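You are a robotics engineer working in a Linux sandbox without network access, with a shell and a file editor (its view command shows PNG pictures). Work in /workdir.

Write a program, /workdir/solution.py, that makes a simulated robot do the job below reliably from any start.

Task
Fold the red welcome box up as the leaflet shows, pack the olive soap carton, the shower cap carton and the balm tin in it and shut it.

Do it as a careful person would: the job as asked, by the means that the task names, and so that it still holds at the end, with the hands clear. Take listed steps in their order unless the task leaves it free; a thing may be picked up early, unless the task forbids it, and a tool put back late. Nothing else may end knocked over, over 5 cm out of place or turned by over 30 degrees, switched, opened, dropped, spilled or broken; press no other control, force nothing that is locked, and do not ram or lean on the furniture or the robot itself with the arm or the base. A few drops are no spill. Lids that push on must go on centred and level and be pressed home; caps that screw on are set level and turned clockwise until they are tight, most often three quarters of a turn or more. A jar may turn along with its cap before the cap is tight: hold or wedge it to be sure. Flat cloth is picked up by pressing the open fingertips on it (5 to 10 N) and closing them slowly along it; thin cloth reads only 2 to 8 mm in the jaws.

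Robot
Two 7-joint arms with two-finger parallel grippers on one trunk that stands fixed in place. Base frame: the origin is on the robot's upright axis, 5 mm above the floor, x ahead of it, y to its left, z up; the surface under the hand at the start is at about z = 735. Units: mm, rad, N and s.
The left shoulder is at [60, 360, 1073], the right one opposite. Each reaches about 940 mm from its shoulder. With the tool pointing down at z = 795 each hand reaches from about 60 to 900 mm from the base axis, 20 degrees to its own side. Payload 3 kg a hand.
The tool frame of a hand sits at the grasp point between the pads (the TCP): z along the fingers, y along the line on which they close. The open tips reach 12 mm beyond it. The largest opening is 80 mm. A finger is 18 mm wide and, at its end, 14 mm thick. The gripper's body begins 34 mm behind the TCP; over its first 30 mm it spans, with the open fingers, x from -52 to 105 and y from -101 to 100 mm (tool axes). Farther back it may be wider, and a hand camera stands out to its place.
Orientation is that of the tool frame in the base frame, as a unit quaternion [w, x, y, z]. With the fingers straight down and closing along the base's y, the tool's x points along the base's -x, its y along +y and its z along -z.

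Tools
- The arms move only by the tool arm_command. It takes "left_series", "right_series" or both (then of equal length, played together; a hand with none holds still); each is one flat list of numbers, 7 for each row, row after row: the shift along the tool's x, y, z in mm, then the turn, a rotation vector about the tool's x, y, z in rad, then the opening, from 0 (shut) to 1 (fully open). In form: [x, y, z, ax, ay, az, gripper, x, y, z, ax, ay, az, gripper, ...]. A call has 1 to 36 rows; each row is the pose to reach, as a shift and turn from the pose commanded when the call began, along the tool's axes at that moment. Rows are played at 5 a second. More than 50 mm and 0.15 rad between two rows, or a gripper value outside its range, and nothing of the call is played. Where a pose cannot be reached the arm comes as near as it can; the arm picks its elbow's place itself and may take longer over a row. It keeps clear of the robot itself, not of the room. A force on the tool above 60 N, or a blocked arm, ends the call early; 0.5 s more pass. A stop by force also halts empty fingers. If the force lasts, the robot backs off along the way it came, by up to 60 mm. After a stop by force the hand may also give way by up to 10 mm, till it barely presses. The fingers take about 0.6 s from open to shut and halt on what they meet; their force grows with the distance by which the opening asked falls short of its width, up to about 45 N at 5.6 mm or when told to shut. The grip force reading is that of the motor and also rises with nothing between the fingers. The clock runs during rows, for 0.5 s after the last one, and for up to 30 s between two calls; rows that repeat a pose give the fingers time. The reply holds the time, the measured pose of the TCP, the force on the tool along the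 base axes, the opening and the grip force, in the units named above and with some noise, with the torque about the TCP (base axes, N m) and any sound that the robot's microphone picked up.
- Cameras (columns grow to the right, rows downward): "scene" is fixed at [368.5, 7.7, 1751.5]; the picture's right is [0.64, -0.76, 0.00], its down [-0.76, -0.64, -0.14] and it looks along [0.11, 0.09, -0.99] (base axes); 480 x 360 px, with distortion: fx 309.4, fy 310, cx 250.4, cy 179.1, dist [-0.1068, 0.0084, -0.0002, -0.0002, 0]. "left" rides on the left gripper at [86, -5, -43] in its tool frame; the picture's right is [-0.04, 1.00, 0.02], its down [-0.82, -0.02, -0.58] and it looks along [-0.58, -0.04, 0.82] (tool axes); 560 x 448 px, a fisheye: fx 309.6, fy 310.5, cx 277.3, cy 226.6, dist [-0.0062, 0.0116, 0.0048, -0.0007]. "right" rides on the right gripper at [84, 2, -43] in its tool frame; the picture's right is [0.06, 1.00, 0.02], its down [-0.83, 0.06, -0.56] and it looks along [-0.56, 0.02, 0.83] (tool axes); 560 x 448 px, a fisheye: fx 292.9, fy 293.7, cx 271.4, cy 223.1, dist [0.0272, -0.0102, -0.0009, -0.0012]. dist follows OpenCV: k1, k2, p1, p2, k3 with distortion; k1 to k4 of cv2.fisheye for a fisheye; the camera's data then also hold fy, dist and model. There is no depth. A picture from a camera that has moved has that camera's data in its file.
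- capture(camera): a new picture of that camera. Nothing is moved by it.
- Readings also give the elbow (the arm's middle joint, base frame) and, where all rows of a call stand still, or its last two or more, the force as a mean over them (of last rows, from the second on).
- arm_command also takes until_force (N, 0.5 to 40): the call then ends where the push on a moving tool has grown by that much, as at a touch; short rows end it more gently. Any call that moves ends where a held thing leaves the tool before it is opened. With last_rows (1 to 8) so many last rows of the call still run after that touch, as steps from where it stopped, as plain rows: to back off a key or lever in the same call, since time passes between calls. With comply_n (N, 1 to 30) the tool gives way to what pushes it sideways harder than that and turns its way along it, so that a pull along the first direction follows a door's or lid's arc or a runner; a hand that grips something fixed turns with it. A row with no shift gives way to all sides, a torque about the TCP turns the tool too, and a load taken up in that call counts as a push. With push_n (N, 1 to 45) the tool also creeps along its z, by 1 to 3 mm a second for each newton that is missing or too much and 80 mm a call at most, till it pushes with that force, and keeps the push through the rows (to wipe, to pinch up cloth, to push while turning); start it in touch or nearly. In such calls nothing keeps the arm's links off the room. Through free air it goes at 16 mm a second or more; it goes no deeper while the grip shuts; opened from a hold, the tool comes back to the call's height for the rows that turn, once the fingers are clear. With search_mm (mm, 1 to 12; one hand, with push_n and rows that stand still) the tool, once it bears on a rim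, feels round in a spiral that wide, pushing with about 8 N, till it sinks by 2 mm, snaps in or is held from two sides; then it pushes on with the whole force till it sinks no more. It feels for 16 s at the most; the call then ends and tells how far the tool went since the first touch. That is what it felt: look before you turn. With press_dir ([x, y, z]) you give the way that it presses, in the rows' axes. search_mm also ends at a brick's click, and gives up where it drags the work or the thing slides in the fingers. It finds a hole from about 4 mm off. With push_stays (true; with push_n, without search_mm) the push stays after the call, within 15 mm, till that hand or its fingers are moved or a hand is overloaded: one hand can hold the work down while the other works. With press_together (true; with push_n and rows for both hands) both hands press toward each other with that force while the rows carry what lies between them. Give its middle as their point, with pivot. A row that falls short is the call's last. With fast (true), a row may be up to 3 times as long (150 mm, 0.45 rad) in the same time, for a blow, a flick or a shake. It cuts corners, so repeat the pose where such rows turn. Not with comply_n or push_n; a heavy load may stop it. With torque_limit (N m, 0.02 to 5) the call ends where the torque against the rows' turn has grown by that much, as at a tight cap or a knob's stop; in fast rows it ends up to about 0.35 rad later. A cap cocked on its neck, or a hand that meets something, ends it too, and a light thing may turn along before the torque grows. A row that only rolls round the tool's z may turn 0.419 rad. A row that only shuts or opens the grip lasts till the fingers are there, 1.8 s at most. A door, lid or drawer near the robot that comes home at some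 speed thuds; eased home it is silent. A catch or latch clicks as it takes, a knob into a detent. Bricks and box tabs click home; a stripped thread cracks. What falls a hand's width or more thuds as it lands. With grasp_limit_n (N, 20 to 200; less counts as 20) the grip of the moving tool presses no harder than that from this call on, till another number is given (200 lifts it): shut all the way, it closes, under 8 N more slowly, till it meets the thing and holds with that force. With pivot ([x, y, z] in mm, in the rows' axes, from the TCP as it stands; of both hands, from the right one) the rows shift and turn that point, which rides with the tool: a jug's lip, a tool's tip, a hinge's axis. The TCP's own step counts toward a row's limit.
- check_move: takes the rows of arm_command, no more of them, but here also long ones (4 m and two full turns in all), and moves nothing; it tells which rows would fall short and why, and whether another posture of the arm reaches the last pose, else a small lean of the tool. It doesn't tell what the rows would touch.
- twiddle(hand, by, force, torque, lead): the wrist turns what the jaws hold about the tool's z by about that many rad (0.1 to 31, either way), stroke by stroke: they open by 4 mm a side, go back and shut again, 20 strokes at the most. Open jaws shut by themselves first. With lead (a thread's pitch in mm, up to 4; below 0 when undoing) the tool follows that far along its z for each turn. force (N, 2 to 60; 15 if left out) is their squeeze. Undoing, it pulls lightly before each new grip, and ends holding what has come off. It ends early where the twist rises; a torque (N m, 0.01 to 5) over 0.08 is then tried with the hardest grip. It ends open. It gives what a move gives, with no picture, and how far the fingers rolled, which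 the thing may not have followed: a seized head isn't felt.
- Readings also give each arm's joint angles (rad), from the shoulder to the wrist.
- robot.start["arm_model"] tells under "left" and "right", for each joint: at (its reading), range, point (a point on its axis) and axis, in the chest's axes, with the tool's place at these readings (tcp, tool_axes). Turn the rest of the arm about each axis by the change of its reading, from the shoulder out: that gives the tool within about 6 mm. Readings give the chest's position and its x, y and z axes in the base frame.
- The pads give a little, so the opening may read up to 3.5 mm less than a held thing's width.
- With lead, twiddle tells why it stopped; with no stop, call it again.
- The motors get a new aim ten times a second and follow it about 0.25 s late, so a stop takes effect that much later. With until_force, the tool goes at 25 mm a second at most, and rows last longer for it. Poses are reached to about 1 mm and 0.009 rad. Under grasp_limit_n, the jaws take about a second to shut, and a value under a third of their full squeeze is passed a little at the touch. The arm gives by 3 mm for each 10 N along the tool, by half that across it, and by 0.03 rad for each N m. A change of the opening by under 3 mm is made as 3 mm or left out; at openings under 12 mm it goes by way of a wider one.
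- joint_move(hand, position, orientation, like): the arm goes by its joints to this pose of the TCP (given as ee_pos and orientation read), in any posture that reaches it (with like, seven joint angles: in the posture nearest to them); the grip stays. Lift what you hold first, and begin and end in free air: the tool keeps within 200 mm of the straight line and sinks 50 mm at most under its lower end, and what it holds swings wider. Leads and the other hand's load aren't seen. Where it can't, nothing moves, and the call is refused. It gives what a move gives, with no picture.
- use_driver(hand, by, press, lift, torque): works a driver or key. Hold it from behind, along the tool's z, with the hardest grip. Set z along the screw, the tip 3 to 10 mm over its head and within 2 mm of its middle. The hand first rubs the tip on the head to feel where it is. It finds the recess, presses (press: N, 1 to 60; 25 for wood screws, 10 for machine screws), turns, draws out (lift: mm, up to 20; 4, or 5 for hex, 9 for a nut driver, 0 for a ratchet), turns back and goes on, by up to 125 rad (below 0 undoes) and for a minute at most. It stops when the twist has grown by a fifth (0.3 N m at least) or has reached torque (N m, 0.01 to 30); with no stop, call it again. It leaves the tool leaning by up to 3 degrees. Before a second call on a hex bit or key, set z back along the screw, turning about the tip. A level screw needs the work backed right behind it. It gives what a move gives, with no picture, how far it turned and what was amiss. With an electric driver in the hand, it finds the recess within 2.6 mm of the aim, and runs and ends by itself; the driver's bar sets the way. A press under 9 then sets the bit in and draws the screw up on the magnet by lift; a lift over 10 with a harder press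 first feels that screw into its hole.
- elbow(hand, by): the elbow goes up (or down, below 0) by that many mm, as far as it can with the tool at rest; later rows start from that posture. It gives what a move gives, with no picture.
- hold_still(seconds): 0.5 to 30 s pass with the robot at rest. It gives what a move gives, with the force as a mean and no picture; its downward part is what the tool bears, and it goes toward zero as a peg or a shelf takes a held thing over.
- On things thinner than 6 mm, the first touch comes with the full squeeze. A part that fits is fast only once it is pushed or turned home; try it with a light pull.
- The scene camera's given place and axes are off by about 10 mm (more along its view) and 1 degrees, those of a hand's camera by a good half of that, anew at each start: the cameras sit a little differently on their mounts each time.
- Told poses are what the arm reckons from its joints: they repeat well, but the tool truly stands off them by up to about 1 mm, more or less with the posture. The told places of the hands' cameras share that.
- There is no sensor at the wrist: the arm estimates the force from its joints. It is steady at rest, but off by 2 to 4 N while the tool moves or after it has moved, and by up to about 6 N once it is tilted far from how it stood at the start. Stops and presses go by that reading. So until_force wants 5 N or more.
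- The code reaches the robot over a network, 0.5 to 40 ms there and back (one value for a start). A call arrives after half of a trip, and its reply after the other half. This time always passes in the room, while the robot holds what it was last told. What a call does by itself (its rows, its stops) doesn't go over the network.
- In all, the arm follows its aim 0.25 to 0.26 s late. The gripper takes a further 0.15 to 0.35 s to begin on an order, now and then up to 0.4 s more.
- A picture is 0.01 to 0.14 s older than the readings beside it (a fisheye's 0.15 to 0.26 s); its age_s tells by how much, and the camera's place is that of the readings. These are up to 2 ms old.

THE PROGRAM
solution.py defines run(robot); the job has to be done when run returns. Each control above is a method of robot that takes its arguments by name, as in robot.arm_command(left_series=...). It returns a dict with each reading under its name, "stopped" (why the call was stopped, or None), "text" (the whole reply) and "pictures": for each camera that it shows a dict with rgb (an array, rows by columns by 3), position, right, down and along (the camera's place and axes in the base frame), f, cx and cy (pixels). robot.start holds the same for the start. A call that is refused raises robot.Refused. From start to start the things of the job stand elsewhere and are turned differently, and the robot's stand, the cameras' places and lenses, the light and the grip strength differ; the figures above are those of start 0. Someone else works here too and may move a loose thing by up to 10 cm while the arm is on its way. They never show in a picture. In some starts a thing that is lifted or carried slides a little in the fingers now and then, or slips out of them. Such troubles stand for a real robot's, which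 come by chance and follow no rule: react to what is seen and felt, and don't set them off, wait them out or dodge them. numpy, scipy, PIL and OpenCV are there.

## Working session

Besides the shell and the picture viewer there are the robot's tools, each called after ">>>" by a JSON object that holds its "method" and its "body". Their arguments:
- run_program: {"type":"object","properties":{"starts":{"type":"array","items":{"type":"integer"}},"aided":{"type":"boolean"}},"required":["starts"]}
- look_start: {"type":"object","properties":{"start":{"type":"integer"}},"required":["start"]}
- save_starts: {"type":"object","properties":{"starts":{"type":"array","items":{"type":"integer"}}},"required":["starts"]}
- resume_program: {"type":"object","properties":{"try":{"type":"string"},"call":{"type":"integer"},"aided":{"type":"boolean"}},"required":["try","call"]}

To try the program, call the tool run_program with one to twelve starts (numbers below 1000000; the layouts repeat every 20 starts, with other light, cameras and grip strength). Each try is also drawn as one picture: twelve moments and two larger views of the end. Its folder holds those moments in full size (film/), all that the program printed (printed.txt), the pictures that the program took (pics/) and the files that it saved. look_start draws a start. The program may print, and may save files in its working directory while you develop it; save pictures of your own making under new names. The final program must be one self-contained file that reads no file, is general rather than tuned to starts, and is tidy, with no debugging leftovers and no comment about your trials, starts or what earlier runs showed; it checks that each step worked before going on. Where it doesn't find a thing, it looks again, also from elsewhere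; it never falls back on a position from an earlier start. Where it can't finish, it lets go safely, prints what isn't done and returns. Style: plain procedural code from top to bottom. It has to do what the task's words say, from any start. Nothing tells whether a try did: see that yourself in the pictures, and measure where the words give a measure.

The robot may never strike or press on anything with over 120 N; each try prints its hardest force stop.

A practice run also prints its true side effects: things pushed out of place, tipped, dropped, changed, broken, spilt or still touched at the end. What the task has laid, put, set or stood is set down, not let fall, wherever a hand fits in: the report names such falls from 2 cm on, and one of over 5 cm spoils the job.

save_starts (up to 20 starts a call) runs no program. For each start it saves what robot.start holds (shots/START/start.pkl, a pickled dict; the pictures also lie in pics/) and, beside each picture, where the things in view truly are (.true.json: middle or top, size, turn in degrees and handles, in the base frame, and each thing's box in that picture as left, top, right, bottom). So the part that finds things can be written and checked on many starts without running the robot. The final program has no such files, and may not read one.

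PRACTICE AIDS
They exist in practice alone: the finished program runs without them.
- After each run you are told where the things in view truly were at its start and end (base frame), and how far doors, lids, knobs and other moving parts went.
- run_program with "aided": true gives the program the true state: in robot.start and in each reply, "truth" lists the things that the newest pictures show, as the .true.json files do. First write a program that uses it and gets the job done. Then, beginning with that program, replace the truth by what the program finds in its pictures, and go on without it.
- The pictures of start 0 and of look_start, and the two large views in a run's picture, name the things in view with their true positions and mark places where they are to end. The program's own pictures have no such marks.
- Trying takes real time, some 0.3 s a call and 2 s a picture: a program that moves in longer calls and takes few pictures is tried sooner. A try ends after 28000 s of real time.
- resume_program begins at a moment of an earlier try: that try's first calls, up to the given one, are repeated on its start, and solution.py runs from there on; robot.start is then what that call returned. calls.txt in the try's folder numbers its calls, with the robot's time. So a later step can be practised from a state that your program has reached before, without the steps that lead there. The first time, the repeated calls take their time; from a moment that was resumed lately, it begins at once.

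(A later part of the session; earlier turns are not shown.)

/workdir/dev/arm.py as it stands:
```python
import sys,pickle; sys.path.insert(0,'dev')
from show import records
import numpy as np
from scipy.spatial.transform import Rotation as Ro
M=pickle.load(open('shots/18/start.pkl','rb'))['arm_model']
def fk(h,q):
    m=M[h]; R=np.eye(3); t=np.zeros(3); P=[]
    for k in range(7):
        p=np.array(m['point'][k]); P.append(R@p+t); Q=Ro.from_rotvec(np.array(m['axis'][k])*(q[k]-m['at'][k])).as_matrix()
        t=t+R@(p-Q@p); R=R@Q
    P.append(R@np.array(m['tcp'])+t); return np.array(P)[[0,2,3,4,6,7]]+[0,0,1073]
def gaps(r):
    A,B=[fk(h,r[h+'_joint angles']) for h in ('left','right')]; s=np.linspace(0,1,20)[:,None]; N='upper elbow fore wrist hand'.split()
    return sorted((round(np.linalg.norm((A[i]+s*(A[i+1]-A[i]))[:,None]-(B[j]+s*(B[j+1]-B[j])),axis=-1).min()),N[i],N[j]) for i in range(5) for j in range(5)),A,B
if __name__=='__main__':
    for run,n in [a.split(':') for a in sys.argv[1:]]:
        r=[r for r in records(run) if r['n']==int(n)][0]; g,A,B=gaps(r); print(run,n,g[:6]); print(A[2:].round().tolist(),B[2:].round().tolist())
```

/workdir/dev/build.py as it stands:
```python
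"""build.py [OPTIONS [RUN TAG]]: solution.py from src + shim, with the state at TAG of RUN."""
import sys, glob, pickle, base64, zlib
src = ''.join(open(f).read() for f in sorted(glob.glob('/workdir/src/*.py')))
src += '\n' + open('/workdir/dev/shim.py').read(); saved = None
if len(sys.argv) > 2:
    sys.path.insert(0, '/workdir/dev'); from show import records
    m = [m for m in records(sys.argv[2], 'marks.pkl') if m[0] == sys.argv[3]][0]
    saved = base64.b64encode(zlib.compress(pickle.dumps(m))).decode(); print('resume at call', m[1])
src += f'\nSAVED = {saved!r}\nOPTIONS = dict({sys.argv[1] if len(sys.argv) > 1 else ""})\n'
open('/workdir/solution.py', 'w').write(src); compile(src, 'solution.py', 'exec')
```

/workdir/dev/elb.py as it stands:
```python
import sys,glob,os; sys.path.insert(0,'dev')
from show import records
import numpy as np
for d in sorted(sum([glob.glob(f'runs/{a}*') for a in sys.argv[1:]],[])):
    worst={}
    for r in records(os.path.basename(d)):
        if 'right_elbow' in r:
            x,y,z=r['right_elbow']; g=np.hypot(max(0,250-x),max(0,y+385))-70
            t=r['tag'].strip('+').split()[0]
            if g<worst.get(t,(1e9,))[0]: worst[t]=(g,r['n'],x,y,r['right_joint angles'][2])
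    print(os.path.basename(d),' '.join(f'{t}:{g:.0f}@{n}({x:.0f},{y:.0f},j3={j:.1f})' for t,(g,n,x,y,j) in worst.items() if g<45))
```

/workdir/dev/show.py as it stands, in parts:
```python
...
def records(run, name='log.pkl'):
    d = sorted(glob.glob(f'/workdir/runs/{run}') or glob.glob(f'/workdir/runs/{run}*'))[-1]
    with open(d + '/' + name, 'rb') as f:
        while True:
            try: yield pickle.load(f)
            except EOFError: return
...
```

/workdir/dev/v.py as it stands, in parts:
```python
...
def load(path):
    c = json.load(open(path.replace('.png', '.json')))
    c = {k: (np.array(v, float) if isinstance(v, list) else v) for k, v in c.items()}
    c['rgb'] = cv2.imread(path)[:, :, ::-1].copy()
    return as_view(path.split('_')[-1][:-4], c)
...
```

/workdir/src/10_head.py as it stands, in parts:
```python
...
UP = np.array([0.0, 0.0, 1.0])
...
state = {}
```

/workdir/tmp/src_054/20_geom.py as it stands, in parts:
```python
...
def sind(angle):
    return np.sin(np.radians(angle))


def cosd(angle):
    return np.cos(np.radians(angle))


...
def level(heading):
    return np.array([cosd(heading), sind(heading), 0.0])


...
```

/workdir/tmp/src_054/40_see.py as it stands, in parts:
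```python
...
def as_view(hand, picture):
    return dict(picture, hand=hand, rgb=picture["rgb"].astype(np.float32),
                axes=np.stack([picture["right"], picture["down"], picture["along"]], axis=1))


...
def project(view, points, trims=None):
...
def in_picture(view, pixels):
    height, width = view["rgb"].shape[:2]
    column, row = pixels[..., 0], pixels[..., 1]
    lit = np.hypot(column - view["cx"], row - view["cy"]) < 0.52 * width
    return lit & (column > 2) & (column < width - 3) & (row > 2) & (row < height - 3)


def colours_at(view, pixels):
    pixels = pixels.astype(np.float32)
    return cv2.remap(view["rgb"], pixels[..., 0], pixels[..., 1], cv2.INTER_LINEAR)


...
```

```bash
cd /workdir && ls tmp | head -50; ls start0/pics
```

```text
a.png
b.png
c.png
e.py
g.py
maps.pkl
scenes0.png
scenes1.png
src_054
src_before_fwfirst
000_left.json
000_left.png
000_right.json
000_right.png
000_scene.json
000_scene.png
```

```bash
cd /workdir && cat > dev/leaf.py <<'E'
import sys,glob,json; sys.path.insert(0,'/workdir/dev')
from show import records
exec(''.join(open(f).read() for f in sorted(glob.glob('/workdir/src/*.py'))) + open('/workdir/dev/shim.py').read())
ims=[]
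for run in sys.argv[1:]:
    T={}
    for r in records(run):
        T.update({t['name']:t for t in r.get('truth',[])})
    t=T['box leaflet']; best=(0,None)
    for f in sorted(glob.glob(f'/workdir/runs/{run}/pics/*[lr]*t.json')):
        if 'true' in f: continue
        p=json.load(open(f)); p={k:np.array(v) if isinstance(v,list) else v for k,v in p.items()}; p['rgb']=cv2.imread(f[:-5]+'.png'); v=as_view('left',p); state['trims']={'left':np.zeros(6)}
        a,b=np.meshgrid(np.linspace(-230,230,690),np.linspace(170,-170,510)); up=level(t['yaw']+90)*sind(28)+UP*cosd(28)
        P=np.array(t['centre'])-25*level(t['yaw']+90)+a[...,None]*level(t['yaw'])+b[...,None]*up; px=project(v,P); ok=in_picture(v,px)
        area=cv2.contourArea(cv2.convexHull(px[ok].astype(np.float32)))*ok.mean()**3 if ok.sum()>10 else 0
        if area>best[0]: best=(area,colours_at(v,px))
    ims.append(best[1])
cv2.imwrite('/workdir/tmp/a.png',np.vstack([np.hstack(ims[i:i+2]) for i in range(0,len(ims),2)]))
E
python3 dev/leaf.py 047_start43 047_start49 047_start52 047_start44
```

```text
[ WARN:0@4.828] global loadsave.cpp:1063 imwrite_ Unsupported depth image for selected encoder is fallbacked to CV_8U.
```

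View /workdir/tmp/a.png

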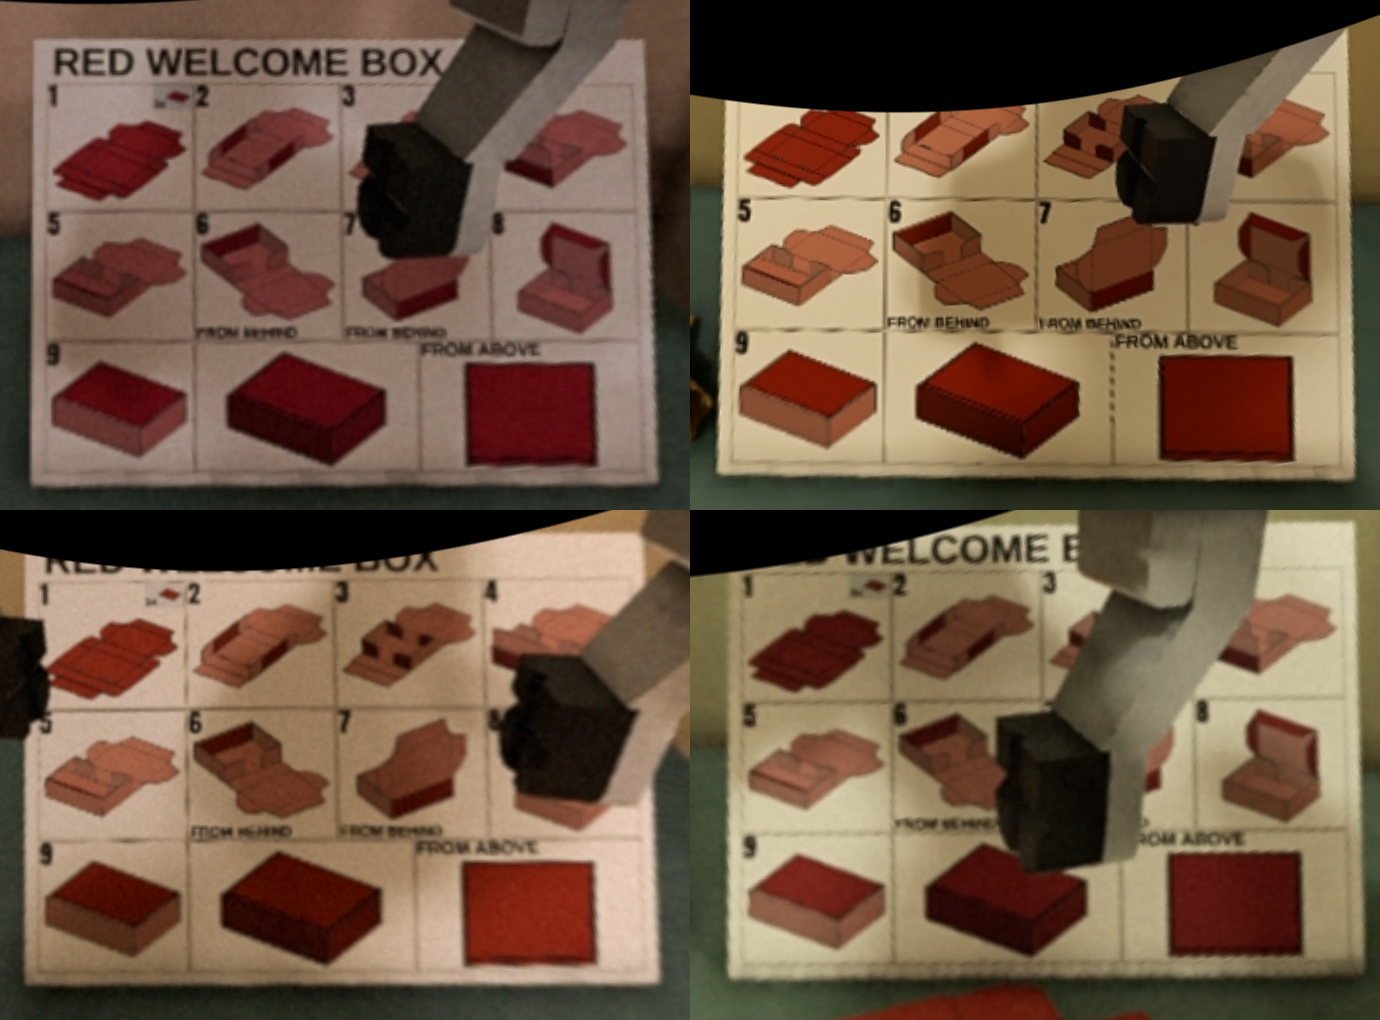

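>>> {"method": "run_program", "body": {"starts": [40,43,45,52,49,41], "aided": true}}

```text
start 40: the program ran to its end; ended at 905 s after 428 calls; force stops 0; side effects: none; picture: runs/057_start40/film.png
truly, at the start (base frame, mm): red welcome box middle [495.0, 364.0, 736.0], turned -160.0 degrees; olive soap carton middle [521.0, -55.0, 750.0], turned 176.0 degrees; red welcome box inside top [496.0, 363.0, 738.0], turned -160.0 degrees; shower cap carton middle [558.0, -138.0, 748.0], turned 170.0 degrees; balm tin middle [443.0, -22.0, 748.0], turned 136.0 degrees; fire extinguisher middle [817.0, -223.0, 902.0], turned -167.0 degrees; red welcome box front wall middle [463.0, 451.0, 736.0], turned to -0.0 degrees (shut 90.0, open 0.0); red welcome box wall top middle [453.0, 478.0, 736.0], turned to -0.0 degrees (shut 90.0, open 0.0); red welcome box right side middle [390.0, 325.0, 736.0], turned to -0.0 degrees (shut 90.0, open 0.0); red welcome box right front ear middle [358.0, 412.0, 736.0], turned to -0.0 degrees (shut 90.0, open 0.0); red welcome box inner wall middle [443.0, 504.0, 736.0], turned to -0.0 degrees (shut 90.0, open 0.0); red welcome box back wall middle [527.0, 278.0, 736.0], turned to -0.0 degrees (shut 90.0, open 0.0); red welcome box left side middle [600.0, 403.0, 736.0], turned to -0.0 degrees (shut 90.0, open 0.0); red welcome box left front ear middle [568.0, 490.0, 736.0], turned to -0.0 degrees (shut 90.0, open 0.0); red welcome box right back ear middle [422.0, 239.0, 736.0], turned to 0.0 degrees (shut 90.0, open 0.0); red welcome box left back ear middle [632.0, 317.0, 736.0], turned to 0.0 degrees (shut 90.0, open 0.0)
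truly, at the end (base frame, mm): red welcome box wall top middle [476.0, 101.0, 787.0], turned to 89.0 degrees (shut 90.0, open 0.0); red welcome box back wall middle [497.0, 230.0, 762.0], turned to 87.6 degrees (shut 90.0, open 0.0); red welcome box left lid wing middle [406.0, 181.0, 767.0], turned to 89.7 degrees (shut 90.0, open 0.0); red welcome box left side middle [401.0, 177.0, 762.0], turned to 89.6 degrees (shut 90.0, open 0.0); red welcome box right lid wing middle [568.0, 155.0, 767.0], turned to 89.7 degrees (shut 90.0, open 0.0); red welcome box front wall middle [476.0, 97.0, 762.0], turned to 89.4 degrees (shut 90.0, open 0.0); red welcome box lid flap middle [478.0, 109.0, 764.0], turned to 86.4 degrees (shut 90.0, open 0.0); red welcome box inner wall middle [477.0, 105.0, 762.0], turned to 90.3 degrees (shut 90.0, open 0.0); red welcome box lid middle [488.0, 170.0, 786.0], turned to 93.2 degrees (shut 90.0, open 0.0); red welcome box right side middle [572.0, 150.0, 762.0], turned to 90.3 degrees (shut 90.0, open 0.0); toiletries tray middle [506.0, -62.0, 741.0], turned 38.0 degrees; box leaflet middle [862.0, 263.0, 867.0], turned -73.0 degrees
truly, parts that move: red welcome box front wall turns from 90 (shut) to 0 (open) degrees: -0 at the start, -0 to 90.9 on the way, 89.4 at the end; red welcome box wall top turns from 90 (shut) to 0 (open) degrees: -0 at the start, -0 to 97.9 on the way, 89 at the end; red welcome box right side turns from 90 (shut) to 0 (open) degrees: -0 at the start, -0.1 to 135.7 on the way, 90.3 at the end; red welcome box right front ear turns from 90 (shut) to 0 (open) degrees: -0 at the start, -2.6 to 154.1 on the way, 89.6 at the end; red welcome box inner wall turns from 90 (shut) to 0 (open) degrees: -0 at the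 start, -1.3 to 100.2 on the way, 90.3 at the end; red welcome box back wall turns from 90 (shut) to 0 (open) degrees: -0 at the start, -0.5 to 90.6 on the way, 87.6 at the end; red welcome box left side turns from 90 (shut) to 0 (open) degrees: -0 at the start, -0 to 135 on the way, 89.6 at the end; red welcome box left front ear turns from 90 (shut) to 0 (open) degrees: -0 at the start, -1.4 to 151.5 on the way, 89.6 at the end
Trouble when trying to fold and lock the front wall: the front wall is not in the jaws
Not yet done: fold and lock the front wall

start 43: the program ran to its end; ended at 832 s after 379 calls; force stops 0; side effects: none; picture: runs/057_start43/film.png
truly, at the start (base frame, mm): red welcome box middle [461.0, 357.0, 734.0], turned 8.0 degrees; olive soap carton middle [429.0, -38.0, 748.0], turned 5.0 degrees; red welcome box inside top [461.0, 359.0, 736.0], turned 8.0 degrees; shower cap carton middle [400.0, -103.0, 746.0], turned 88.0 degrees; balm tin middle [392.0, -196.0, 746.0], turned -33.0 degrees; toiletries tray middle [412.0, -105.0, 739.0], turned 163.0 degrees; fire extinguisher middle [663.0, -349.0, 899.0], turned -178.0 degrees; red welcome box left side middle [350.0, 342.0, 734.0], turned to -0.0 degrees (shut 90.0, open 0.0); red welcome box front wall middle [474.0, 266.0, 734.0], turned to -0.0 degrees (shut 90.0, open 0.0); red welcome box left front ear middle [363.0, 251.0, 734.0], turned to -0.0 degrees (shut 90.0, open 0.0); red welcome box wall top middle [478.0, 237.0, 734.0], turned to -0.0 degrees (shut 90.0, open 0.0); red welcome box inner wall middle [481.0, 209.0, 734.0], turned to -0.0 degrees (shut 90.0, open 0.0); red welcome box back wall middle [449.0, 449.0, 734.0], turned to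 -0.0 degrees (shut 90.0, open 0.0); red welcome box left back ear middle [338.0, 433.0, 734.0], turned to 0.0 degrees (shut 90.0, open 0.0); red welcome box right side middle [572.0, 372.0, 734.0], turned to -0.0 degrees (shut 90.0, open 0.0); red welcome box right front ear middle [585.0, 281.0, 734.0], turned to -0.0 degrees (shut 90.0, open 0.0)
truly, at the end (base frame, mm): red welcome box wall top middle [471.0, 75.0, 786.0], turned to 88.9 degrees (shut 90.0, open 0.0); red welcome box left lid wing middle [400.0, 155.0, 766.0], turned to 89.3 degrees (shut 90.0, open 0.0); red welcome box left side middle [395.0, 151.0, 760.0], turned to 89.3 degrees (shut 90.0, open 0.0); red welcome box back wall middle [491.0, 205.0, 760.0], turned to 87.5 degrees (shut 90.0, open 0.0); red welcome box right lid wing middle [562.0, 130.0, 766.0], turned to 89.7 degrees (shut 90.0, open 0.0); red welcome box lid flap middle [472.0, 84.0, 763.0], turned to 86.8 degrees (shut 90.0, open 0.0); red welcome box front wall middle [470.0, 72.0, 760.0], turned to 89.4 degrees (shut 90.0, open 0.0); red welcome box inner wall middle [471.0, 79.0, 760.0], turned to 90.3 degrees (shut 90.0, open 0.0); red welcome box lid middle [481.0, 145.0, 785.0], turned to 92.9 degrees (shut 90.0, open 0.0); red welcome box right side middle [566.0, 125.0, 760.0], turned to 90.0 degrees (shut 90.0, open 0.0); box leaflet middle [743.0, 155.0, 866.0], turned -97.0 degrees; toiletries tray middle [412.0, -105.0, 739.0], turned 163.0 degrees; yellow t-shirt middle [624.0, 640.0, 760.0], its own corners (two of the hem, then the upper outer ends) [[561.0, 656.0, 735.0], [593.0, 570.0, 735.0], [624.0, 544.0, 734.0], [577.0, 721.0, 734.0]], the middle of its top edge [725.0, 623.0, 735.0], 21% lying open
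truly, parts that move: red welcome box left side turns from 90 (shut) to 0 (open) degrees: -0 at the start, -0 to 134.3 on the way, 89.3 at the end; red welcome box front wall turns from 90 (shut) to 0 (open) degrees: -0 at the start, -0 to 91.5 on the way, 89.4 at the end; red welcome box left front ear turns from 90 (shut) to 0 (open) degrees: -0 at the start, -0.6 to 154.2 on the way, 89.6 at the end; red welcome box wall top turns from 90 (shut) to 0 (open) degrees: -0 at the start, -0 to 97.2 on the way, 88.9 at the end; red welcome box inner wall turns from 90 (shut) to 0 (open) degrees: -0 at the start, -1.2 to 109.1 on the way, 90.3 at the end; red welcome box back wall turns from 90 (shut) to 0 (open) degrees: -0 at the start, -0.7 to 90.5 on the way, 87.5 at the end; red welcome box left back ear turns from 90 (shut) to 0 (open) degrees: 0 at the start, -0.5 to 152.9 on the way, 89.4 at the end; red welcome box right side turns from 90 (shut) to 0 (open) degrees: -0 at the start, -0 to 135.5 on the way, 90 at the end
Trouble when trying to fold and lock the front wall: the front wall is not in the jaws
Not yet done: fold and lock the front wall

start 45: the program ran to its end; ended at 833 s after 389 calls; force stops 0; side effects: none; picture: runs/057_start45/film.png
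truly, at the start (base frame, mm): red welcome box middle [571.0, 240.0, 732.0], turned -6.0 degrees; olive soap carton middle [733.0, -164.0, 744.0], turned -75.0 degrees; red welcome box inside top [571.0, 241.0, 734.0], turned -6.0 degrees; shower cap carton middle [643.0, -167.0, 744.0], turned 122.0 degrees; balm tin middle [574.0, -179.0, 744.0], turned -84.0 degrees; red welcome box front wall middle [561.0, 148.0, 732.0], turned to -0.0 degrees (shut 90.0, open 0.0); red welcome box wall top middle [557.0, 119.0, 732.0], turned to -0.0 degrees (shut 90.0, open 0.0); red welcome box inner wall middle [554.0, 91.0, 732.0], turned to -0.0 degrees (shut 90.0, open 0.0); red welcome box left front ear middle [449.0, 160.0, 732.0], turned to -0.0 degrees (shut 90.0, open 0.0); red welcome box left side middle [460.0, 252.0, 732.0], turned to -0.0 degrees (shut 90.0, open 0.0); red welcome box right front ear middle [672.0, 135.0, 732.0], turned to -0.0 degrees (shut 90.0, open 0.0); red welcome box right side middle [682.0, 227.0, 732.0], turned to -0.0 degrees (shut 90.0, open 0.0); toiletries tray middle [652.0, -172.0, 737.0], turned 85.0 degrees; red welcome box back wall middle [581.0, 331.0, 732.0], turned to -0.0 degrees (shut 90.0, open 0.0); red welcome box left back ear middle [470.0, 343.0, 732.0], turned to 0.0 degrees (shut 90.0, open 0.0); box leaflet middle [838.0, 166.0, 863.0], turned -93.0 degrees
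truly, at the end (base frame, mm): red welcome box right back ear middle [639.0, 53.0, 758.0], turned to 89.5 degrees (shut 90.0, open 0.0); red welcome box left side middle [496.0, -12.0, 758.0], turned to 89.8 degrees (shut 90.0, open 0.0); red welcome box left lid wing middle [500.0, -7.0, 761.0], turned to 89.0 degrees (shut 90.0, open 0.0); red welcome box wall top middle [583.0, -75.0, 783.0], turned to 88.9 degrees (shut 90.0, open 0.0); red welcome box right lid wing middle [664.0, -5.0, 761.0], turned to 89.8 degrees (shut 90.0, open 0.0); box leaflet middle [838.0, 166.0, 863.0], turned -93.0 degrees; red welcome box right side middle [668.0, -10.0, 758.0], turned to 90.3 degrees (shut 90.0, open 0.0); red welcome box back wall middle [581.0, 57.0, 758.0], turned to 87.7 degrees (shut 90.0, open 0.0); red welcome box lid middle [582.0, -4.0, 780.0], turned to 95.4 degrees (shut 90.0, open 0.0); red welcome box front wall middle [583.0, -78.0, 758.0], turned to 89.4 degrees (shut 90.0, open 0.0); red welcome box inner wall middle [583.0, -71.0, 758.0], turned to 90.3 degrees (shut 90.0, open 0.0); red welcome box lid flap middle [583.0, -66.0, 756.0], turned to 84.3 degrees (shut 90.0, open 0.0); toiletries tray middle [652.0, -172.0, 737.0], turned 85.0 degrees; fire extinguisher middle [736.0, -398.0, 899.0], turned 173.0 degrees
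truly, parts that move: red welcome box front wall turns from 90 (shut) to 0 (open) degrees: -0 at the start, -0.2 to 91.5 on the way, 89.4 at the end; red welcome box wall top turns from 90 (shut) to 0 (open) degrees: -0 at the start, -0.1 to 98.6 on the way, 88.9 at the end; red welcome box inner wall turns from 90 (shut) to 0 (open) degrees: -0 at the start, -0.2 to 109 on the way, 90.3 at the end; red welcome box left front ear turns from 90 (shut) to 0 (open) degrees: -0 at the start, -1.4 to 152.6 on the way, 89.6 at the end; red welcome box left side turns from 90 (shut) to 0 (open) degrees: -0 at the start, -0 to 135 on the way, 89.8 at the end; red welcome box right front ear turns from 90 (shut) to 0 (open) degrees: -0 at the start, -2.3 to 151.8 on the way, 89.6 at the end; red welcome box right side turns from 90 (shut) to 0 (open) degrees: -0 at the start, -0 to 135.5 on the way, 90.3 at the end; red welcome box back wall turns from 90 (shut) to 0 (open) degrees: -0 at the start, -0.3 to 90.5 on the way, 87.7 at the end
Trouble when trying to shut the lid: a hand met something on its way
Not yet done: shut the lid

start 52: the program ran to its end; ended at 740 s after 358 calls; force stops 0; side effects: none; picture: runs/057_start52/film.png
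truly, at the start (base frame, mm): red welcome box middle [492.0, 163.0, 746.0], turned 23.0 degrees; olive soap carton middle [653.0, -167.0, 759.0], turned -97.0 degrees; red welcome box inside top [491.0, 165.0, 748.0], turned 23.0 degrees; shower cap carton middle [581.0, -144.0, 758.0], turned -100.0 degrees; balm tin middle [502.0, -152.0, 758.0], turned -158.0 degrees; toiletries tray middle [579.0, -162.0, 751.0], turned 97.0 degrees; red welcome box right side middle [595.0, 207.0, 746.0], turned to -0.0 degrees (shut 90.0, open 0.0); red welcome box right back ear middle [560.0, 291.0, 746.0], turned to 0.0 degrees (shut 90.0, open 0.0); red welcome box back wall middle [456.0, 248.0, 746.0], turned to -0.0 degrees (shut 90.0, open 0.0); red welcome box right front ear middle [631.0, 122.0, 746.0], turned to -0.0 degrees (shut 90.0, open 0.0); red welcome box front wall middle [528.0, 78.0, 746.0], turned to -0.0 degrees (shut 90.0, open 0.0); red welcome box wall top middle [539.0, 52.0, 746.0], turned to -0.0 degrees (shut 90.0, open 0.0); red welcome box right lid wing middle [514.0, 370.0, 746.0], turned to 0.0 degrees (shut 90.0, open 0.0); red welcome box left side middle [389.0, 120.0, 746.0], turned to -0.0 degrees (shut 90.0, open 0.0); red welcome box lid middle [422.0, 329.0, 746.0], turned to -0.0 degrees (shut 90.0, open 0.0); red welcome box inner wall middle [550.0, 25.0, 746.0], turned to -0.0 degrees (shut 90.0, open 0.0)
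truly, at the end (base frame, mm): red welcome box middle [544.0, 68.0, 746.0], turned 0.0 degrees; olive soap carton middle [540.0, 71.0, 758.0], turned -90.0 degrees; red welcome box inside top [544.0, 70.0, 748.0], turned 0.0 degrees; shower cap carton middle [492.0, 70.0, 757.0], turned -89.0 degrees; balm tin middle [593.0, 71.0, 756.0], turned -142.0 degrees; red welcome box right lid wing middle [625.0, 212.0, 835.0], turned to 90.0 degrees (shut 90.0, open 0.0); red welcome box lid flap middle [543.0, 262.0, 878.0], turned to 65.8 degrees (shut 90.0, open 0.0); red welcome box lid middle [543.0, 221.0, 818.0], turned to -0.1 degrees (shut 90.0, open 0.0); red welcome box right back ear middle [601.0, 133.0, 771.0], turned to 86.9 degrees (shut 90.0, open 0.0); red welcome box wall top middle [544.0, 4.0, 797.0], turned to 88.7 degrees (shut 90.0, open 0.0); red welcome box left side middle [457.0, 67.0, 772.0], turned to 89.1 degrees (shut 90.0, open 0.0); red welcome box right side middle [630.0, 68.0, 772.0], turned to 90.5 degrees (shut 90.0, open 0.0); red welcome box left lid wing middle [461.0, 211.0, 835.0], turned to 90.0 degrees (shut 90.0, open 0.0); box leaflet middle [841.0, 159.0, 877.0], turned -78.0 degrees; red welcome box back wall middle [543.0, 154.0, 763.0], turned to 39.9 degrees (shut 90.0, open 0.0); red welcome box front wall middle [544.0, 1.0, 772.0], turned to 89.4 degrees (shut 90.0, open 0.0)
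truly, parts that move: red welcome box right side turns from 90 (shut) to 0 (open) degrees: -0 at the start, -0.1 to 135 on the way, 90.5 at the end; red welcome box right back ear turns from 90 (shut) to 0 (open) degrees: 0 at the start, -1.4 to 153.4 on the way, 86.9 at the end; red welcome box back wall turns from 90 (shut) to 0 (open) degrees: -0 at the start, -0.6 to 90.5 on the way, 39.9 at the end; red welcome box right front ear turns from 90 (shut) to 0 (open) degrees: -0 at the start, -1.4 to 150.9 on the way, 89.6 at the end; red welcome box front wall turns from 90 (shut) to 0 (open) degrees: -0 at the start, -0 to 91.6 on the way, 89.4 at the end; red welcome box wall top turns from 90 (shut) to 0 (open) degrees: -0 at the start, -0 to 97.7 on the way, 88.7 at the end; red welcome box right lid wing turns from 90 (shut) to 0 (open) degrees: 0 at the start, 0 to 153.7 on the way, 90 at the end; red welcome box left side turns from 90 (shut) to 0 (open) degrees: -0 at the start, -0 to 135.5 on the way, 89.1 at the end
Trouble when trying to fold and lock the front wall: the front wall is not in the jaws
Not yet done: fold and lock the front wall
Trouble when trying to shut the lid: a hand met something on its way
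Not yet done: shut the lid

start 49: the program ran to its end; ended at 773 s after 371 calls; force stops 0; side effects: none; picture: runs/057_start49/film.png
truly, at the start (base frame, mm): red welcome box middle [487.0, 215.0, 744.0], turned 175.0 degrees; olive soap carton middle [485.0, -209.0, 757.0], turned -108.0 degrees; red welcome box inside top [487.0, 213.0, 746.0], turned 175.0 degrees; shower cap carton middle [418.0, -177.0, 756.0], turned -166.0 degrees; balm tin middle [563.0, -210.0, 756.0], turned 167.0 degrees; toiletries tray middle [497.0, -204.0, 749.0], turned -100.0 degrees; red welcome box left side middle [599.0, 205.0, 744.0], turned to -0.0 degrees (shut 90.0, open 0.0); red welcome box back wall middle [480.0, 123.0, 744.0], turned to -0.0 degrees (shut 90.0, open 0.0); red welcome box left back ear middle [591.0, 114.0, 744.0], turned to 0.0 degrees (shut 90.0, open 0.0); red welcome box front wall middle [495.0, 307.0, 744.0], turned to -0.0 degrees (shut 90.0, open 0.0); red welcome box left front ear middle [606.0, 298.0, 744.0], turned to -0.0 degrees (shut 90.0, open 0.0); red welcome box wall top middle [497.0, 335.0, 744.0], turned to -0.0 degrees (shut 90.0, open 0.0); red welcome box lid flap middle [466.0, -46.0, 744.0], turned to 0.0 degrees (shut 90.0, open 0.0); box leaflet middle [794.0, 129.0, 875.0], turned -96.0 degrees; red welcome box inner wall middle [500.0, 364.0, 744.0], turned to -0.0 degrees (shut 90.0, open 0.0); red welcome box right side middle [375.0, 224.0, 744.0], turned to -0.0 degrees (shut 90.0, open 0.0)
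truly, at the end (base frame, mm): red welcome box middle [550.0, 53.0, 744.0], turned 0.0 degrees; olive soap carton middle [547.0, 54.0, 756.0], turned -90.0 degrees; red welcome box inside top [550.0, 54.0, 746.0], turned 0.0 degrees; shower cap carton middle [499.0, 54.0, 755.0], turned -89.0 degrees; balm tin middle [598.0, 53.0, 755.0], turned 178.0 degrees; red welcome box right lid wing middle [631.0, 198.0, 831.0], turned to 89.6 degrees (shut 90.0, open 0.0); red welcome box lid flap middle [549.0, 250.0, 873.0], turned to 65.9 degrees (shut 90.0, open 0.0); red welcome box lid middle [549.0, 207.0, 814.0], turned to -0.2 degrees (shut 90.0, open 0.0); box leaflet middle [794.0, 129.0, 875.0], turned -96.0 degrees; red welcome box right back ear middle [607.0, 118.0, 770.0], turned to 86.3 degrees (shut 90.0, open 0.0); red welcome box wall top middle [550.0, -11.0, 795.0], turned to 89.5 degrees (shut 90.0, open 0.0); red welcome box left side middle [463.0, 52.0, 770.0], turned to 89.2 degrees (shut 90.0, open 0.0); red welcome box right side middle [636.0, 53.0, 770.0], turned to 90.1 degrees (shut 90.0, open 0.0); red welcome box front wall middle [550.0, -14.0, 770.0], turned to 89.4 degrees (shut 90.0, open 0.0); red welcome box inner wall middle [550.0, -7.0, 770.0], turned to 89.7 degrees (shut 90.0, open 0.0); red welcome box back wall middle [549.0, 139.0, 760.0], turned to 38.6 degrees (shut 90.0, open 0.0)
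truly, parts that move: red welcome box left side turns from 90 (shut) to 0 (open) degrees: -0 at the start, -0 to 134.1 on the way, 89.2 at the end; red welcome box back wall turns from 90 (shut) to 0 (open) degrees: -0 at the start, -0.3 to 90.5 on the way, 38.6 at the end; red welcome box left back ear turns from 90 (shut) to 0 (open) degrees: 0 at the start, -0.9 to 150.3 on the way, 85.2 at the end; red welcome box front wall turns from 90 (shut) to 0 (open) degrees: -0 at the start, -0 to 90.5 on the way, 89.4 at the end; red welcome box left front ear turns from 90 (shut) to 0 (open) degrees: -0 at the start, -0.9 to 151.4 on the way, 89.6 at the end; red welcome box wall top turns from 90 (shut) to 0 (open) degrees: -0 at the start, -0 to 98.2 on the way, 89.5 at the end; red welcome box lid flap turns from 90 (shut) to 0 (open) degrees: 0 at the start, -0.3 to 115.6 on the way, 65.9 at the end; red welcome box inner wall turns from 90 (shut) to 0 (open) degrees: -0 at the start, -1.3 to 109.4 on the way, 89.7 at the end
Trouble when trying to fold and lock the front wall: the front wall is not in the jaws
Not yet done: fold and lock the front wall
Trouble when trying to shut the lid: a hand met something on its way
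Not yet done: shut the lid

start 41: the program ran to its end; ended at 826 s after 381 calls; force stops 0; side effects: none; picture: runs/057_start41/film.png
truly, at the start (base frame, mm): red welcome box middle [469.0, 268.0, 738.0], turned -10.0 degrees; olive soap carton middle [461.0, -18.0, 751.0], turned -38.0 degrees; red welcome box inside top [469.0, 270.0, 740.0], turned -10.0 degrees; shower cap carton middle [384.0, -62.0, 750.0], turned -19.0 degrees; balm tin middle [541.0, -16.0, 749.0], turned -73.0 degrees; fire extinguisher middle [745.0, -283.0, 906.0], turned -171.0 degrees; red welcome box back wall middle [485.0, 359.0, 738.0], turned to -0.0 degrees (shut 90.0, open 0.0); red welcome box right back ear middle [595.0, 339.0, 738.0], turned to 0.0 degrees (shut 90.0, open 0.0); red welcome box lid middle [500.0, 445.0, 738.0], turned to -0.0 degrees (shut 90.0, open 0.0); red welcome box right lid wing middle [600.0, 430.0, 738.0], turned to 0.0 degrees (shut 90.0, open 0.0); red welcome box right side middle [580.0, 249.0, 738.0], turned to -0.0 degrees (shut 90.0, open 0.0); red welcome box left back ear middle [374.0, 377.0, 738.0], turned to 0.0 degrees (shut 90.0, open 0.0); box leaflet middle [766.0, 214.0, 870.0], turned -98.0 degrees; red welcome box lid flap middle [514.0, 526.0, 738.0], turned to 0.0 degrees (shut 90.0, open 0.0); red welcome box left lid wing middle [401.0, 465.0, 738.0], turned to 0.0 degrees (shut 90.0, open 0.0); red welcome box left side middle [359.0, 287.0, 738.0], turned to -0.0 degrees (shut 90.0, open 0.0)
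truly, at the end (base frame, mm): red welcome box wall top middle [488.0, 101.0, 789.0], turned to 88.9 degrees (shut 90.0, open 0.0); red welcome box left lid wing middle [416.0, 180.0, 771.0], turned to 89.3 degrees (shut 90.0, open 0.0); red welcome box back wall middle [507.0, 230.0, 764.0], turned to 87.5 degrees (shut 90.0, open 0.0); red welcome box left side middle [411.0, 176.0, 764.0], turned to 89.3 degrees (shut 90.0, open 0.0); red welcome box right lid wing middle [579.0, 155.0, 771.0], turned to 90.4 degrees (shut 90.0, open 0.0); box leaflet middle [766.0, 214.0, 870.0], turned -98.0 degrees; red welcome box lid flap middle [489.0, 109.0, 769.0], turned to 87.1 degrees (shut 90.0, open 0.0); red welcome box front wall middle [487.0, 97.0, 764.0], turned to 89.4 degrees (shut 90.0, open 0.0); red welcome box lid middle [498.0, 171.0, 789.0], turned to 92.4 degrees (shut 90.0, open 0.0); red welcome box inner wall middle [488.0, 104.0, 764.0], turned to 90.4 degrees (shut 90.0, open 0.0); red welcome box right side middle [582.0, 151.0, 764.0], turned to 90.4 degrees (shut 90.0, open 0.0); toiletries tray middle [468.0, -36.0, 743.0], turned -66.0 degrees; yellow t-shirt middle [587.0, 691.0, 765.0], its own corners (two of the hem, then the upper outer ends) [[522.0, 699.0, 739.0], [564.0, 617.0, 739.0], [599.0, 595.0, 738.0], [530.0, 765.0, 738.0]], the middle of its top edge [689.0, 686.0, 739.0], 20% lying open
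truly, parts that move: red welcome box back wall turns from 90 (shut) to 0 (open) degrees: -0 at the start, -0.9 to 90.5 on the way, 87.5 at the end; red welcome box right back ear turns from 90 (shut) to 0 (open) degrees: 0 at the start, -2.2 to 151.7 on the way, 89.5 at the end; red welcome box lid turns from 90 (shut) to 0 (open) degrees: -0 at the start, -0.2 to 92.4 on the way, 92.4 at the end; red welcome box right lid wing turns from 90 (shut) to 0 (open) degrees: 0 at the start, 0 to 154.6 on the way, 90.4 at the end; red welcome box right side turns from 90 (shut) to 0 (open) degrees: -0 at the start, -0 to 135.5 on the way, 90.4 at the end; red welcome box left back ear turns from 90 (shut) to 0 (open) degrees: 0 at the start, 0 to 151.6 on the way, 89.4 at the end; red welcome box lid flap turns from 90 (shut) to 0 (open) degrees: 0 at the start, 0 to 116 on the way, 87.1 at the end; red welcome box left lid wing turns from 90 (shut) to 0 (open) degrees: 0 at the start, 0 to 152.8 on the way, 89.3 at the end
Trouble when trying to fold and lock the front wall: the front wall is not in the jaws
Not yet done: fold and lock the front wall
```

```bash
cd /workdir && for s in 40 52 41 45; do python3 dev/show.py 057_start$s fold_front | cut -c1-150 | sed -n '10,13p'; echo; done; for s in 45 52 49; do python3 dev/show.py 057_start$s shut | cut -c1-330 | sed -n '2,4p'; done
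```

```text
157 t326 R(-0.3,-227.5,3.0)F(1,1,1) STOP 
158 t328 R(-0.4,-215.4,3.1)F(-1,-6,2)w69.2 box(0,2,0,0)
159 t331 R(-0.5,-211.5,23.3)F(-2,-5,-2) box(0,4,0,0) FW7 WT5 IW4
160 t337 R(28.8,-110.3,56.2)F(1,0,1)w69.7 box(0,0,0,0) FW2 WT11 IW-1

119 t240 R(-0.4,-226.4,-1.1)F(1,-2,6) STOP 
120 t242 R(-0.9,-215.1,-0.9)F(0,-9,4)w68.9 box(0,3,0,0)
121 t245 l(87.2,37.0,29.8)F(1,7,1) R(-1.2,-211.4,19.4)F(0,-7,-1) box(0,4,0,0) FW6 WT5 IW5
122 t252 R(28.1,-109.1,53.2)F(1,-2,2)w69.7 box(0,0,0,0) FW2 WT9 IW-1

120 t262 R(-0.7,-226.6,-0.2)F(1,0,3) STOP 
121 t264 l(87.2,36.0,29.5)F(-1,6,0) R(-0.5,-214.3,-0.4)F(1,-6,2) box(1,4,0,0)
122 t267 l(87.5,36.9,29.9)F(0,8,0) R(-0.7,-210.4,20.2)F(-1,-5,1)w69.3 box(2,5,0,0) FW7 WT5 IW5
123 t274 R(28.2,-108.8,54.5)F(-1,-1,1)w70.0 box(1,1,0,0) FW3 WT8 IW-1

144 t311 R(-0.6,-226.6,1.0)F(1,2,0) box(0,1,0,0) STOP 
145 t313 R(-0.2,-214.8,0.9)F(0,-3,-1)w69.0 box(1,3,0,0)
146 t316 R(-0.6,-210.6,21.7)F(0,-5,-1) box(1,4,0,0) FW7 WT5 IW4
147 t322 R(28.6,-109.0,55.6)F(2,0,-1) box(0,2,0,0) FE+90 FE-90 FW90

351 t732 L(-110.8,364.0,268.5)F(0,0,1)w79.9 R(-221.2,-210.2,270.5)F(1,2,0)w79.9 box(0,-2,0,0) S+90 S-89 FE+90 FE-90 BE+87 BE-86 FW89 WT89 IW90 BW39 W+90 W-89 FL66
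352 t737 L(-60.9,337.0,245.1)F(1,-1,0)w65.9 R(-139.6,-118.1,246.6)F(3,4,0)w0.0 STOP stopped in row 18 (right hand): the arm was blocked; the com | the right forearm leant on something, up to 31 N
353 t738 R(-139.7,-118.4,246.5)F(3,4,0)w30.0 | the right forearm leant on something, up to 14 N
347 t718 L(-71.2,292.3,269.8)F(-1,2,-1)w79.7 R(-184.4,-281.6,270.7)F(2,3,3)w79.7 box(1,0,0,0) S+90 S-89 FE+90 FE-90 BE+87 BE-85 FW89 WT89 IW90 BW40 W+90 W-90 FL66
348 t725 L(-28.2,318.8,192.5)F(1,1,-1)w65.7 R(-84.9,-60.4,194.6)F(2,0,3)w0.0 STOP stopped in row 29 (right hand): the arm was blocked; the com | the right forearm leant on something, up to 51 N | hardest press of base, trunk or arm so far: 38 N
349 t726 R(-86.1,-60.7,193.2)F(1,-2,3)w30.1 | the right forearm leant on something, up to 37 N | hardest press of base, trunk or arm so far: 38 N
361 t756 L(-77.8,308.7,270.1)F(1,-3,0)w79.7 R(-189.6,-267.2,269.5)F(0,-1,-2)w80.0 box(1,1,0,0) S+90 S-89 FE+90 FE-90 BE+86 BE-85 FW89 WT90 IW90 BW39 W+90 W-90 FL66
362 t762 L(-56.9,314.5,253.9)F(0,-4,4)w65.6 R(-144.4,-183.4,254.1)F(1,0,0)w25.9 STOP stopped in row 13 (right hand): the arm was blocked (forearm | the right forearm leant on something, up to 72 N | hardest press of base, trunk or arm so far: 71 N
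363 t763 R(-144.5,-183.4,254.1)F(1,-1,0)w33.9 | hardest press of base, trunk or arm so far: 71 N
```

```bash
cd /workdir && python3 dev/arm.py 057_start45:352 057_start52:348 057_start49:362 | grep -v '^05' | cut -d']' -f6-; python3 - <<'E'
import sys; sys.path.insert(0,'/workdir/dev')
from show import records
for s,n in ((45,352),(52,348),(49,362),(41,0),(40,0)):
    R=[r for r in records(f'057_start{s}') if r['tag'].startswith('shut') and 'right_elbow' in r]
    for r in R[:2]: print(s,r['n'],r['right_joint angles'],r['right_elbow'],r['right_ee_pos'])
E
grep -h "place lid" runs/057*/log.txt | sed 's/np.float64//g'; python3 dev/elb.py 057; python3 dev/build.py "until='fold_front',chunk=3" 057_start52 fold_front
```

```text
 [[125.0, -487.0, 1367.0], [362.0, -256.0, 1155.0], [442.0, -174.0, 1077.0], [442.0, -128.0, 988.0]]
 [[259.0, -459.0, 1312.0], [376.0, -164.0, 1081.0], [460.0, -72.0, 1020.0], [459.0, -2.0, 949.0]]
 [[71.0, -472.0, 1380.0], [329.0, -245.0, 1189.0], [404.0, -167.0, 1103.0], [405.0, -136.0, 1008.0]]
45 351 [0.846, -0.656, -0.41, 2.801, -0.291, 0.979, 0.684] [-2.9, -481.0, 1369.1] [359.8, -214.9, 1012.9]
45 352 [1.503, -0.51, -1.105, 2.672, -0.035, 0.515, -0.51] [125.0, -487.0, 1367.1] [441.2, -128.1, 987.7]
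52 347 [0.764, -0.663, -0.316, 2.779, -0.223, 1.014, 0.627] [-18.0, -470.1, 1370.0] [360.6, -214.8, 1028.5]
52 348 [2.304, -0.679, -1.696, 2.536, 0.185, 0.124, -1.319] [258.7, -458.9, 1312.1] [458.8, -1.3, 949.0]
49 361 [0.864, -0.686, -0.421, 2.786, -0.305, 1.016, 0.693] [-7.0, -490.2, 1365.0] [359.8, -215.5, 1024.4]
49 362 [1.171, -0.508, -0.702, 2.721, -0.068, 0.656, -0.089] [70.9, -472.0, 1379.9] [404.8, -135.4, 1008.3]
41 355 [0.925, -0.693, -0.483, 2.789, -0.36, 1.009, 0.728] [3.0, -499.1, 1363.0] [361.2, -215.0, 1020.0]
41 356 [1.401, 0.476, -0.459, 2.217, 2.126, 0.529, -2.356] [131.8, -157.9, 1320.0] [399.6, 111.2, 836.2]
40 402 [0.881, -0.67, -0.435, 2.796, -0.319, 0.997, 0.717] [-1.1, -488.0, 1367.1] [358.5, -213.7, 1015.6]
40 403 [1.365, 0.471, -0.4, 2.22, 2.185, 0.496, -2.402] [135.1, -160.0, 1320.0] [390.8, 111.4, 830.8]
# place lid ((133.2368381672822), (486.0), (164.0), -10)
# place lid ((130.88138738587583), (494.0), (164.0), -10)
# place lid ((132.3178725006647), (478.0), (140.0), -10)
# place lid ((49.187198189331944), (582.0), (-4.0), 0)
# place lid ((65.32980423555584), (550.0), (52.0), 0)
# place lid ((72.08073552823546), (542.0), (68.0), 0)
057_start40 
057_start41 
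057_start43 
057_start45 
057_start49 fold_wings:19@253(162,-372,j3=-1.3)
057_start52 shut:-70@348(259,-459,j3=-1.7)
resume at call 110
```

>>> {"method": "resume_program", "body": {"try": "057_start52", "call": 110, "aided": true}}

```text
start 52: the program ran to its end; ended at 311 s after 80 calls; force stops 0; side effects: welcome box right front ear is still touched; picture: runs/058_start52/film.png
truly, at the start (base frame, mm): red welcome box middle [492.0, 163.0, 746.0], turned 23.0 degrees; olive soap carton middle [653.0, -167.0, 759.0], turned -97.0 degrees; red welcome box inside top [491.0, 165.0, 748.0], turned 23.0 degrees; shower cap carton middle [581.0, -144.0, 758.0], turned -100.0 degrees; balm tin middle [502.0, -152.0, 758.0], turned -158.0 degrees; toiletries tray middle [579.0, -162.0, 751.0], turned 97.0 degrees; red welcome box right side middle [595.0, 207.0, 746.0], turned to -0.0 degrees (shut 90.0, open 0.0); red welcome box right back ear middle [560.0, 291.0, 746.0], turned to 0.0 degrees (shut 90.0, open 0.0); red welcome box back wall middle [456.0, 248.0, 746.0], turned to -0.0 degrees (shut 90.0, open 0.0); red welcome box right front ear middle [631.0, 122.0, 746.0], turned to -0.0 degrees (shut 90.0, open 0.0); red welcome box front wall middle [528.0, 78.0, 746.0], turned to -0.0 degrees (shut 90.0, open 0.0); red welcome box wall top middle [539.0, 52.0, 746.0], turned to -0.0 degrees (shut 90.0, open 0.0); red welcome box right lid wing middle [514.0, 370.0, 746.0], turned to 0.0 degrees (shut 90.0, open 0.0); red welcome box left side middle [389.0, 120.0, 746.0], turned to -0.0 degrees (shut 90.0, open 0.0); red welcome box lid middle [422.0, 329.0, 746.0], turned to -0.0 degrees (shut 90.0, open 0.0); red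 welcome box inner wall middle [550.0, 25.0, 746.0], turned to -0.0 degrees (shut 90.0, open 0.0)
truly, at the end (base frame, mm): red welcome box middle [469.0, 191.0, 747.0], turned 16.0 degrees; olive soap carton middle [653.0, -167.0, 759.0], turned -97.0 degrees; red welcome box inside top [468.0, 192.0, 748.0], turned 16.0 degrees; shower cap carton middle [581.0, -144.0, 758.0], turned -100.0 degrees; balm tin middle [502.0, -152.0, 758.0], turned -158.0 degrees; red welcome box right front ear middle [546.0, 147.0, 777.0], turned to 90.5 degrees (shut 90.0, open 0.0); red welcome box front wall middle [494.0, 102.0, 747.0], turned to 2.4 degrees (shut 90.0, open 0.0); red welcome box wall top middle [501.0, 74.0, 749.0], turned to 9.3 degrees (shut 90.0, open 0.0); red welcome box right side middle [557.0, 216.0, 772.0], turned to 78.4 degrees (shut 90.0, open 0.0); red welcome box left front ear middle [427.0, 111.0, 776.0], turned to 86.5 degrees (shut 90.0, open 0.0); red welcome box inner wall middle [509.0, 47.0, 754.0], turned to -1.3 degrees (shut 90.0, open 0.0); red welcome box right back ear middle [512.0, 270.0, 778.0], turned to 86.9 degrees (shut 90.0, open 0.0); red welcome box left side middle [381.0, 166.0, 772.0], turned to 80.4 degrees (shut 90.0, open 0.0); red welcome box left back ear middle [390.0, 237.0, 777.0], turned to 85.8 degrees (shut 90.0, open 0.0); red welcome box back wall middle [443.0, 280.0, 747.0], turned to -0.5 degrees (shut 90.0, open 0.0); red welcome box right lid wing middle [516.0, 394.0, 747.0], turned to 0.5 degrees (shut 90.0, open 0.0)
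truly, parts that move: red welcome box right side turns from 90 (shut) to 0 (open) degrees: -0 at the start, -0.1 to 135 on the way, 78.4 at the end; red welcome box right back ear turns from 90 (shut) to 0 (open) degrees: 0 at the start, -1.4 to 153.4 on the way, 86.9 at the end; red welcome box back wall turns from 90 (shut) to 0 (open) degrees: -0 at the start, -0.6 to 0.1 on the way, -0.5 at the end; red welcome box right front ear turns from 90 (shut) to 0 (open) degrees: -0 at the start, -1.4 to 150.9 on the way, 90.5 at the end; red welcome box front wall turns from 90 (shut) to 0 (open) degrees: -0 at the start, -0 to 17.9 on the way, 2.4 at the end; red welcome box wall top turns from 90 (shut) to 0 (open) degrees: -0 at the start, -0 to 26.6 on the way, 9.3 at the end; red welcome box right lid wing turns from 90 (shut) to 0 (open) degrees: 0 at the start, 0 to 0.5 on the way, 0.5 at the end; red welcome box left side turns from 90 (shut) to 0 (open) degrees: -0 at the start, -0 to 135.5 on the way, 80.4 at the end
Trouble when trying to fold and lock the front wall: the front wall is not in the jaws
```

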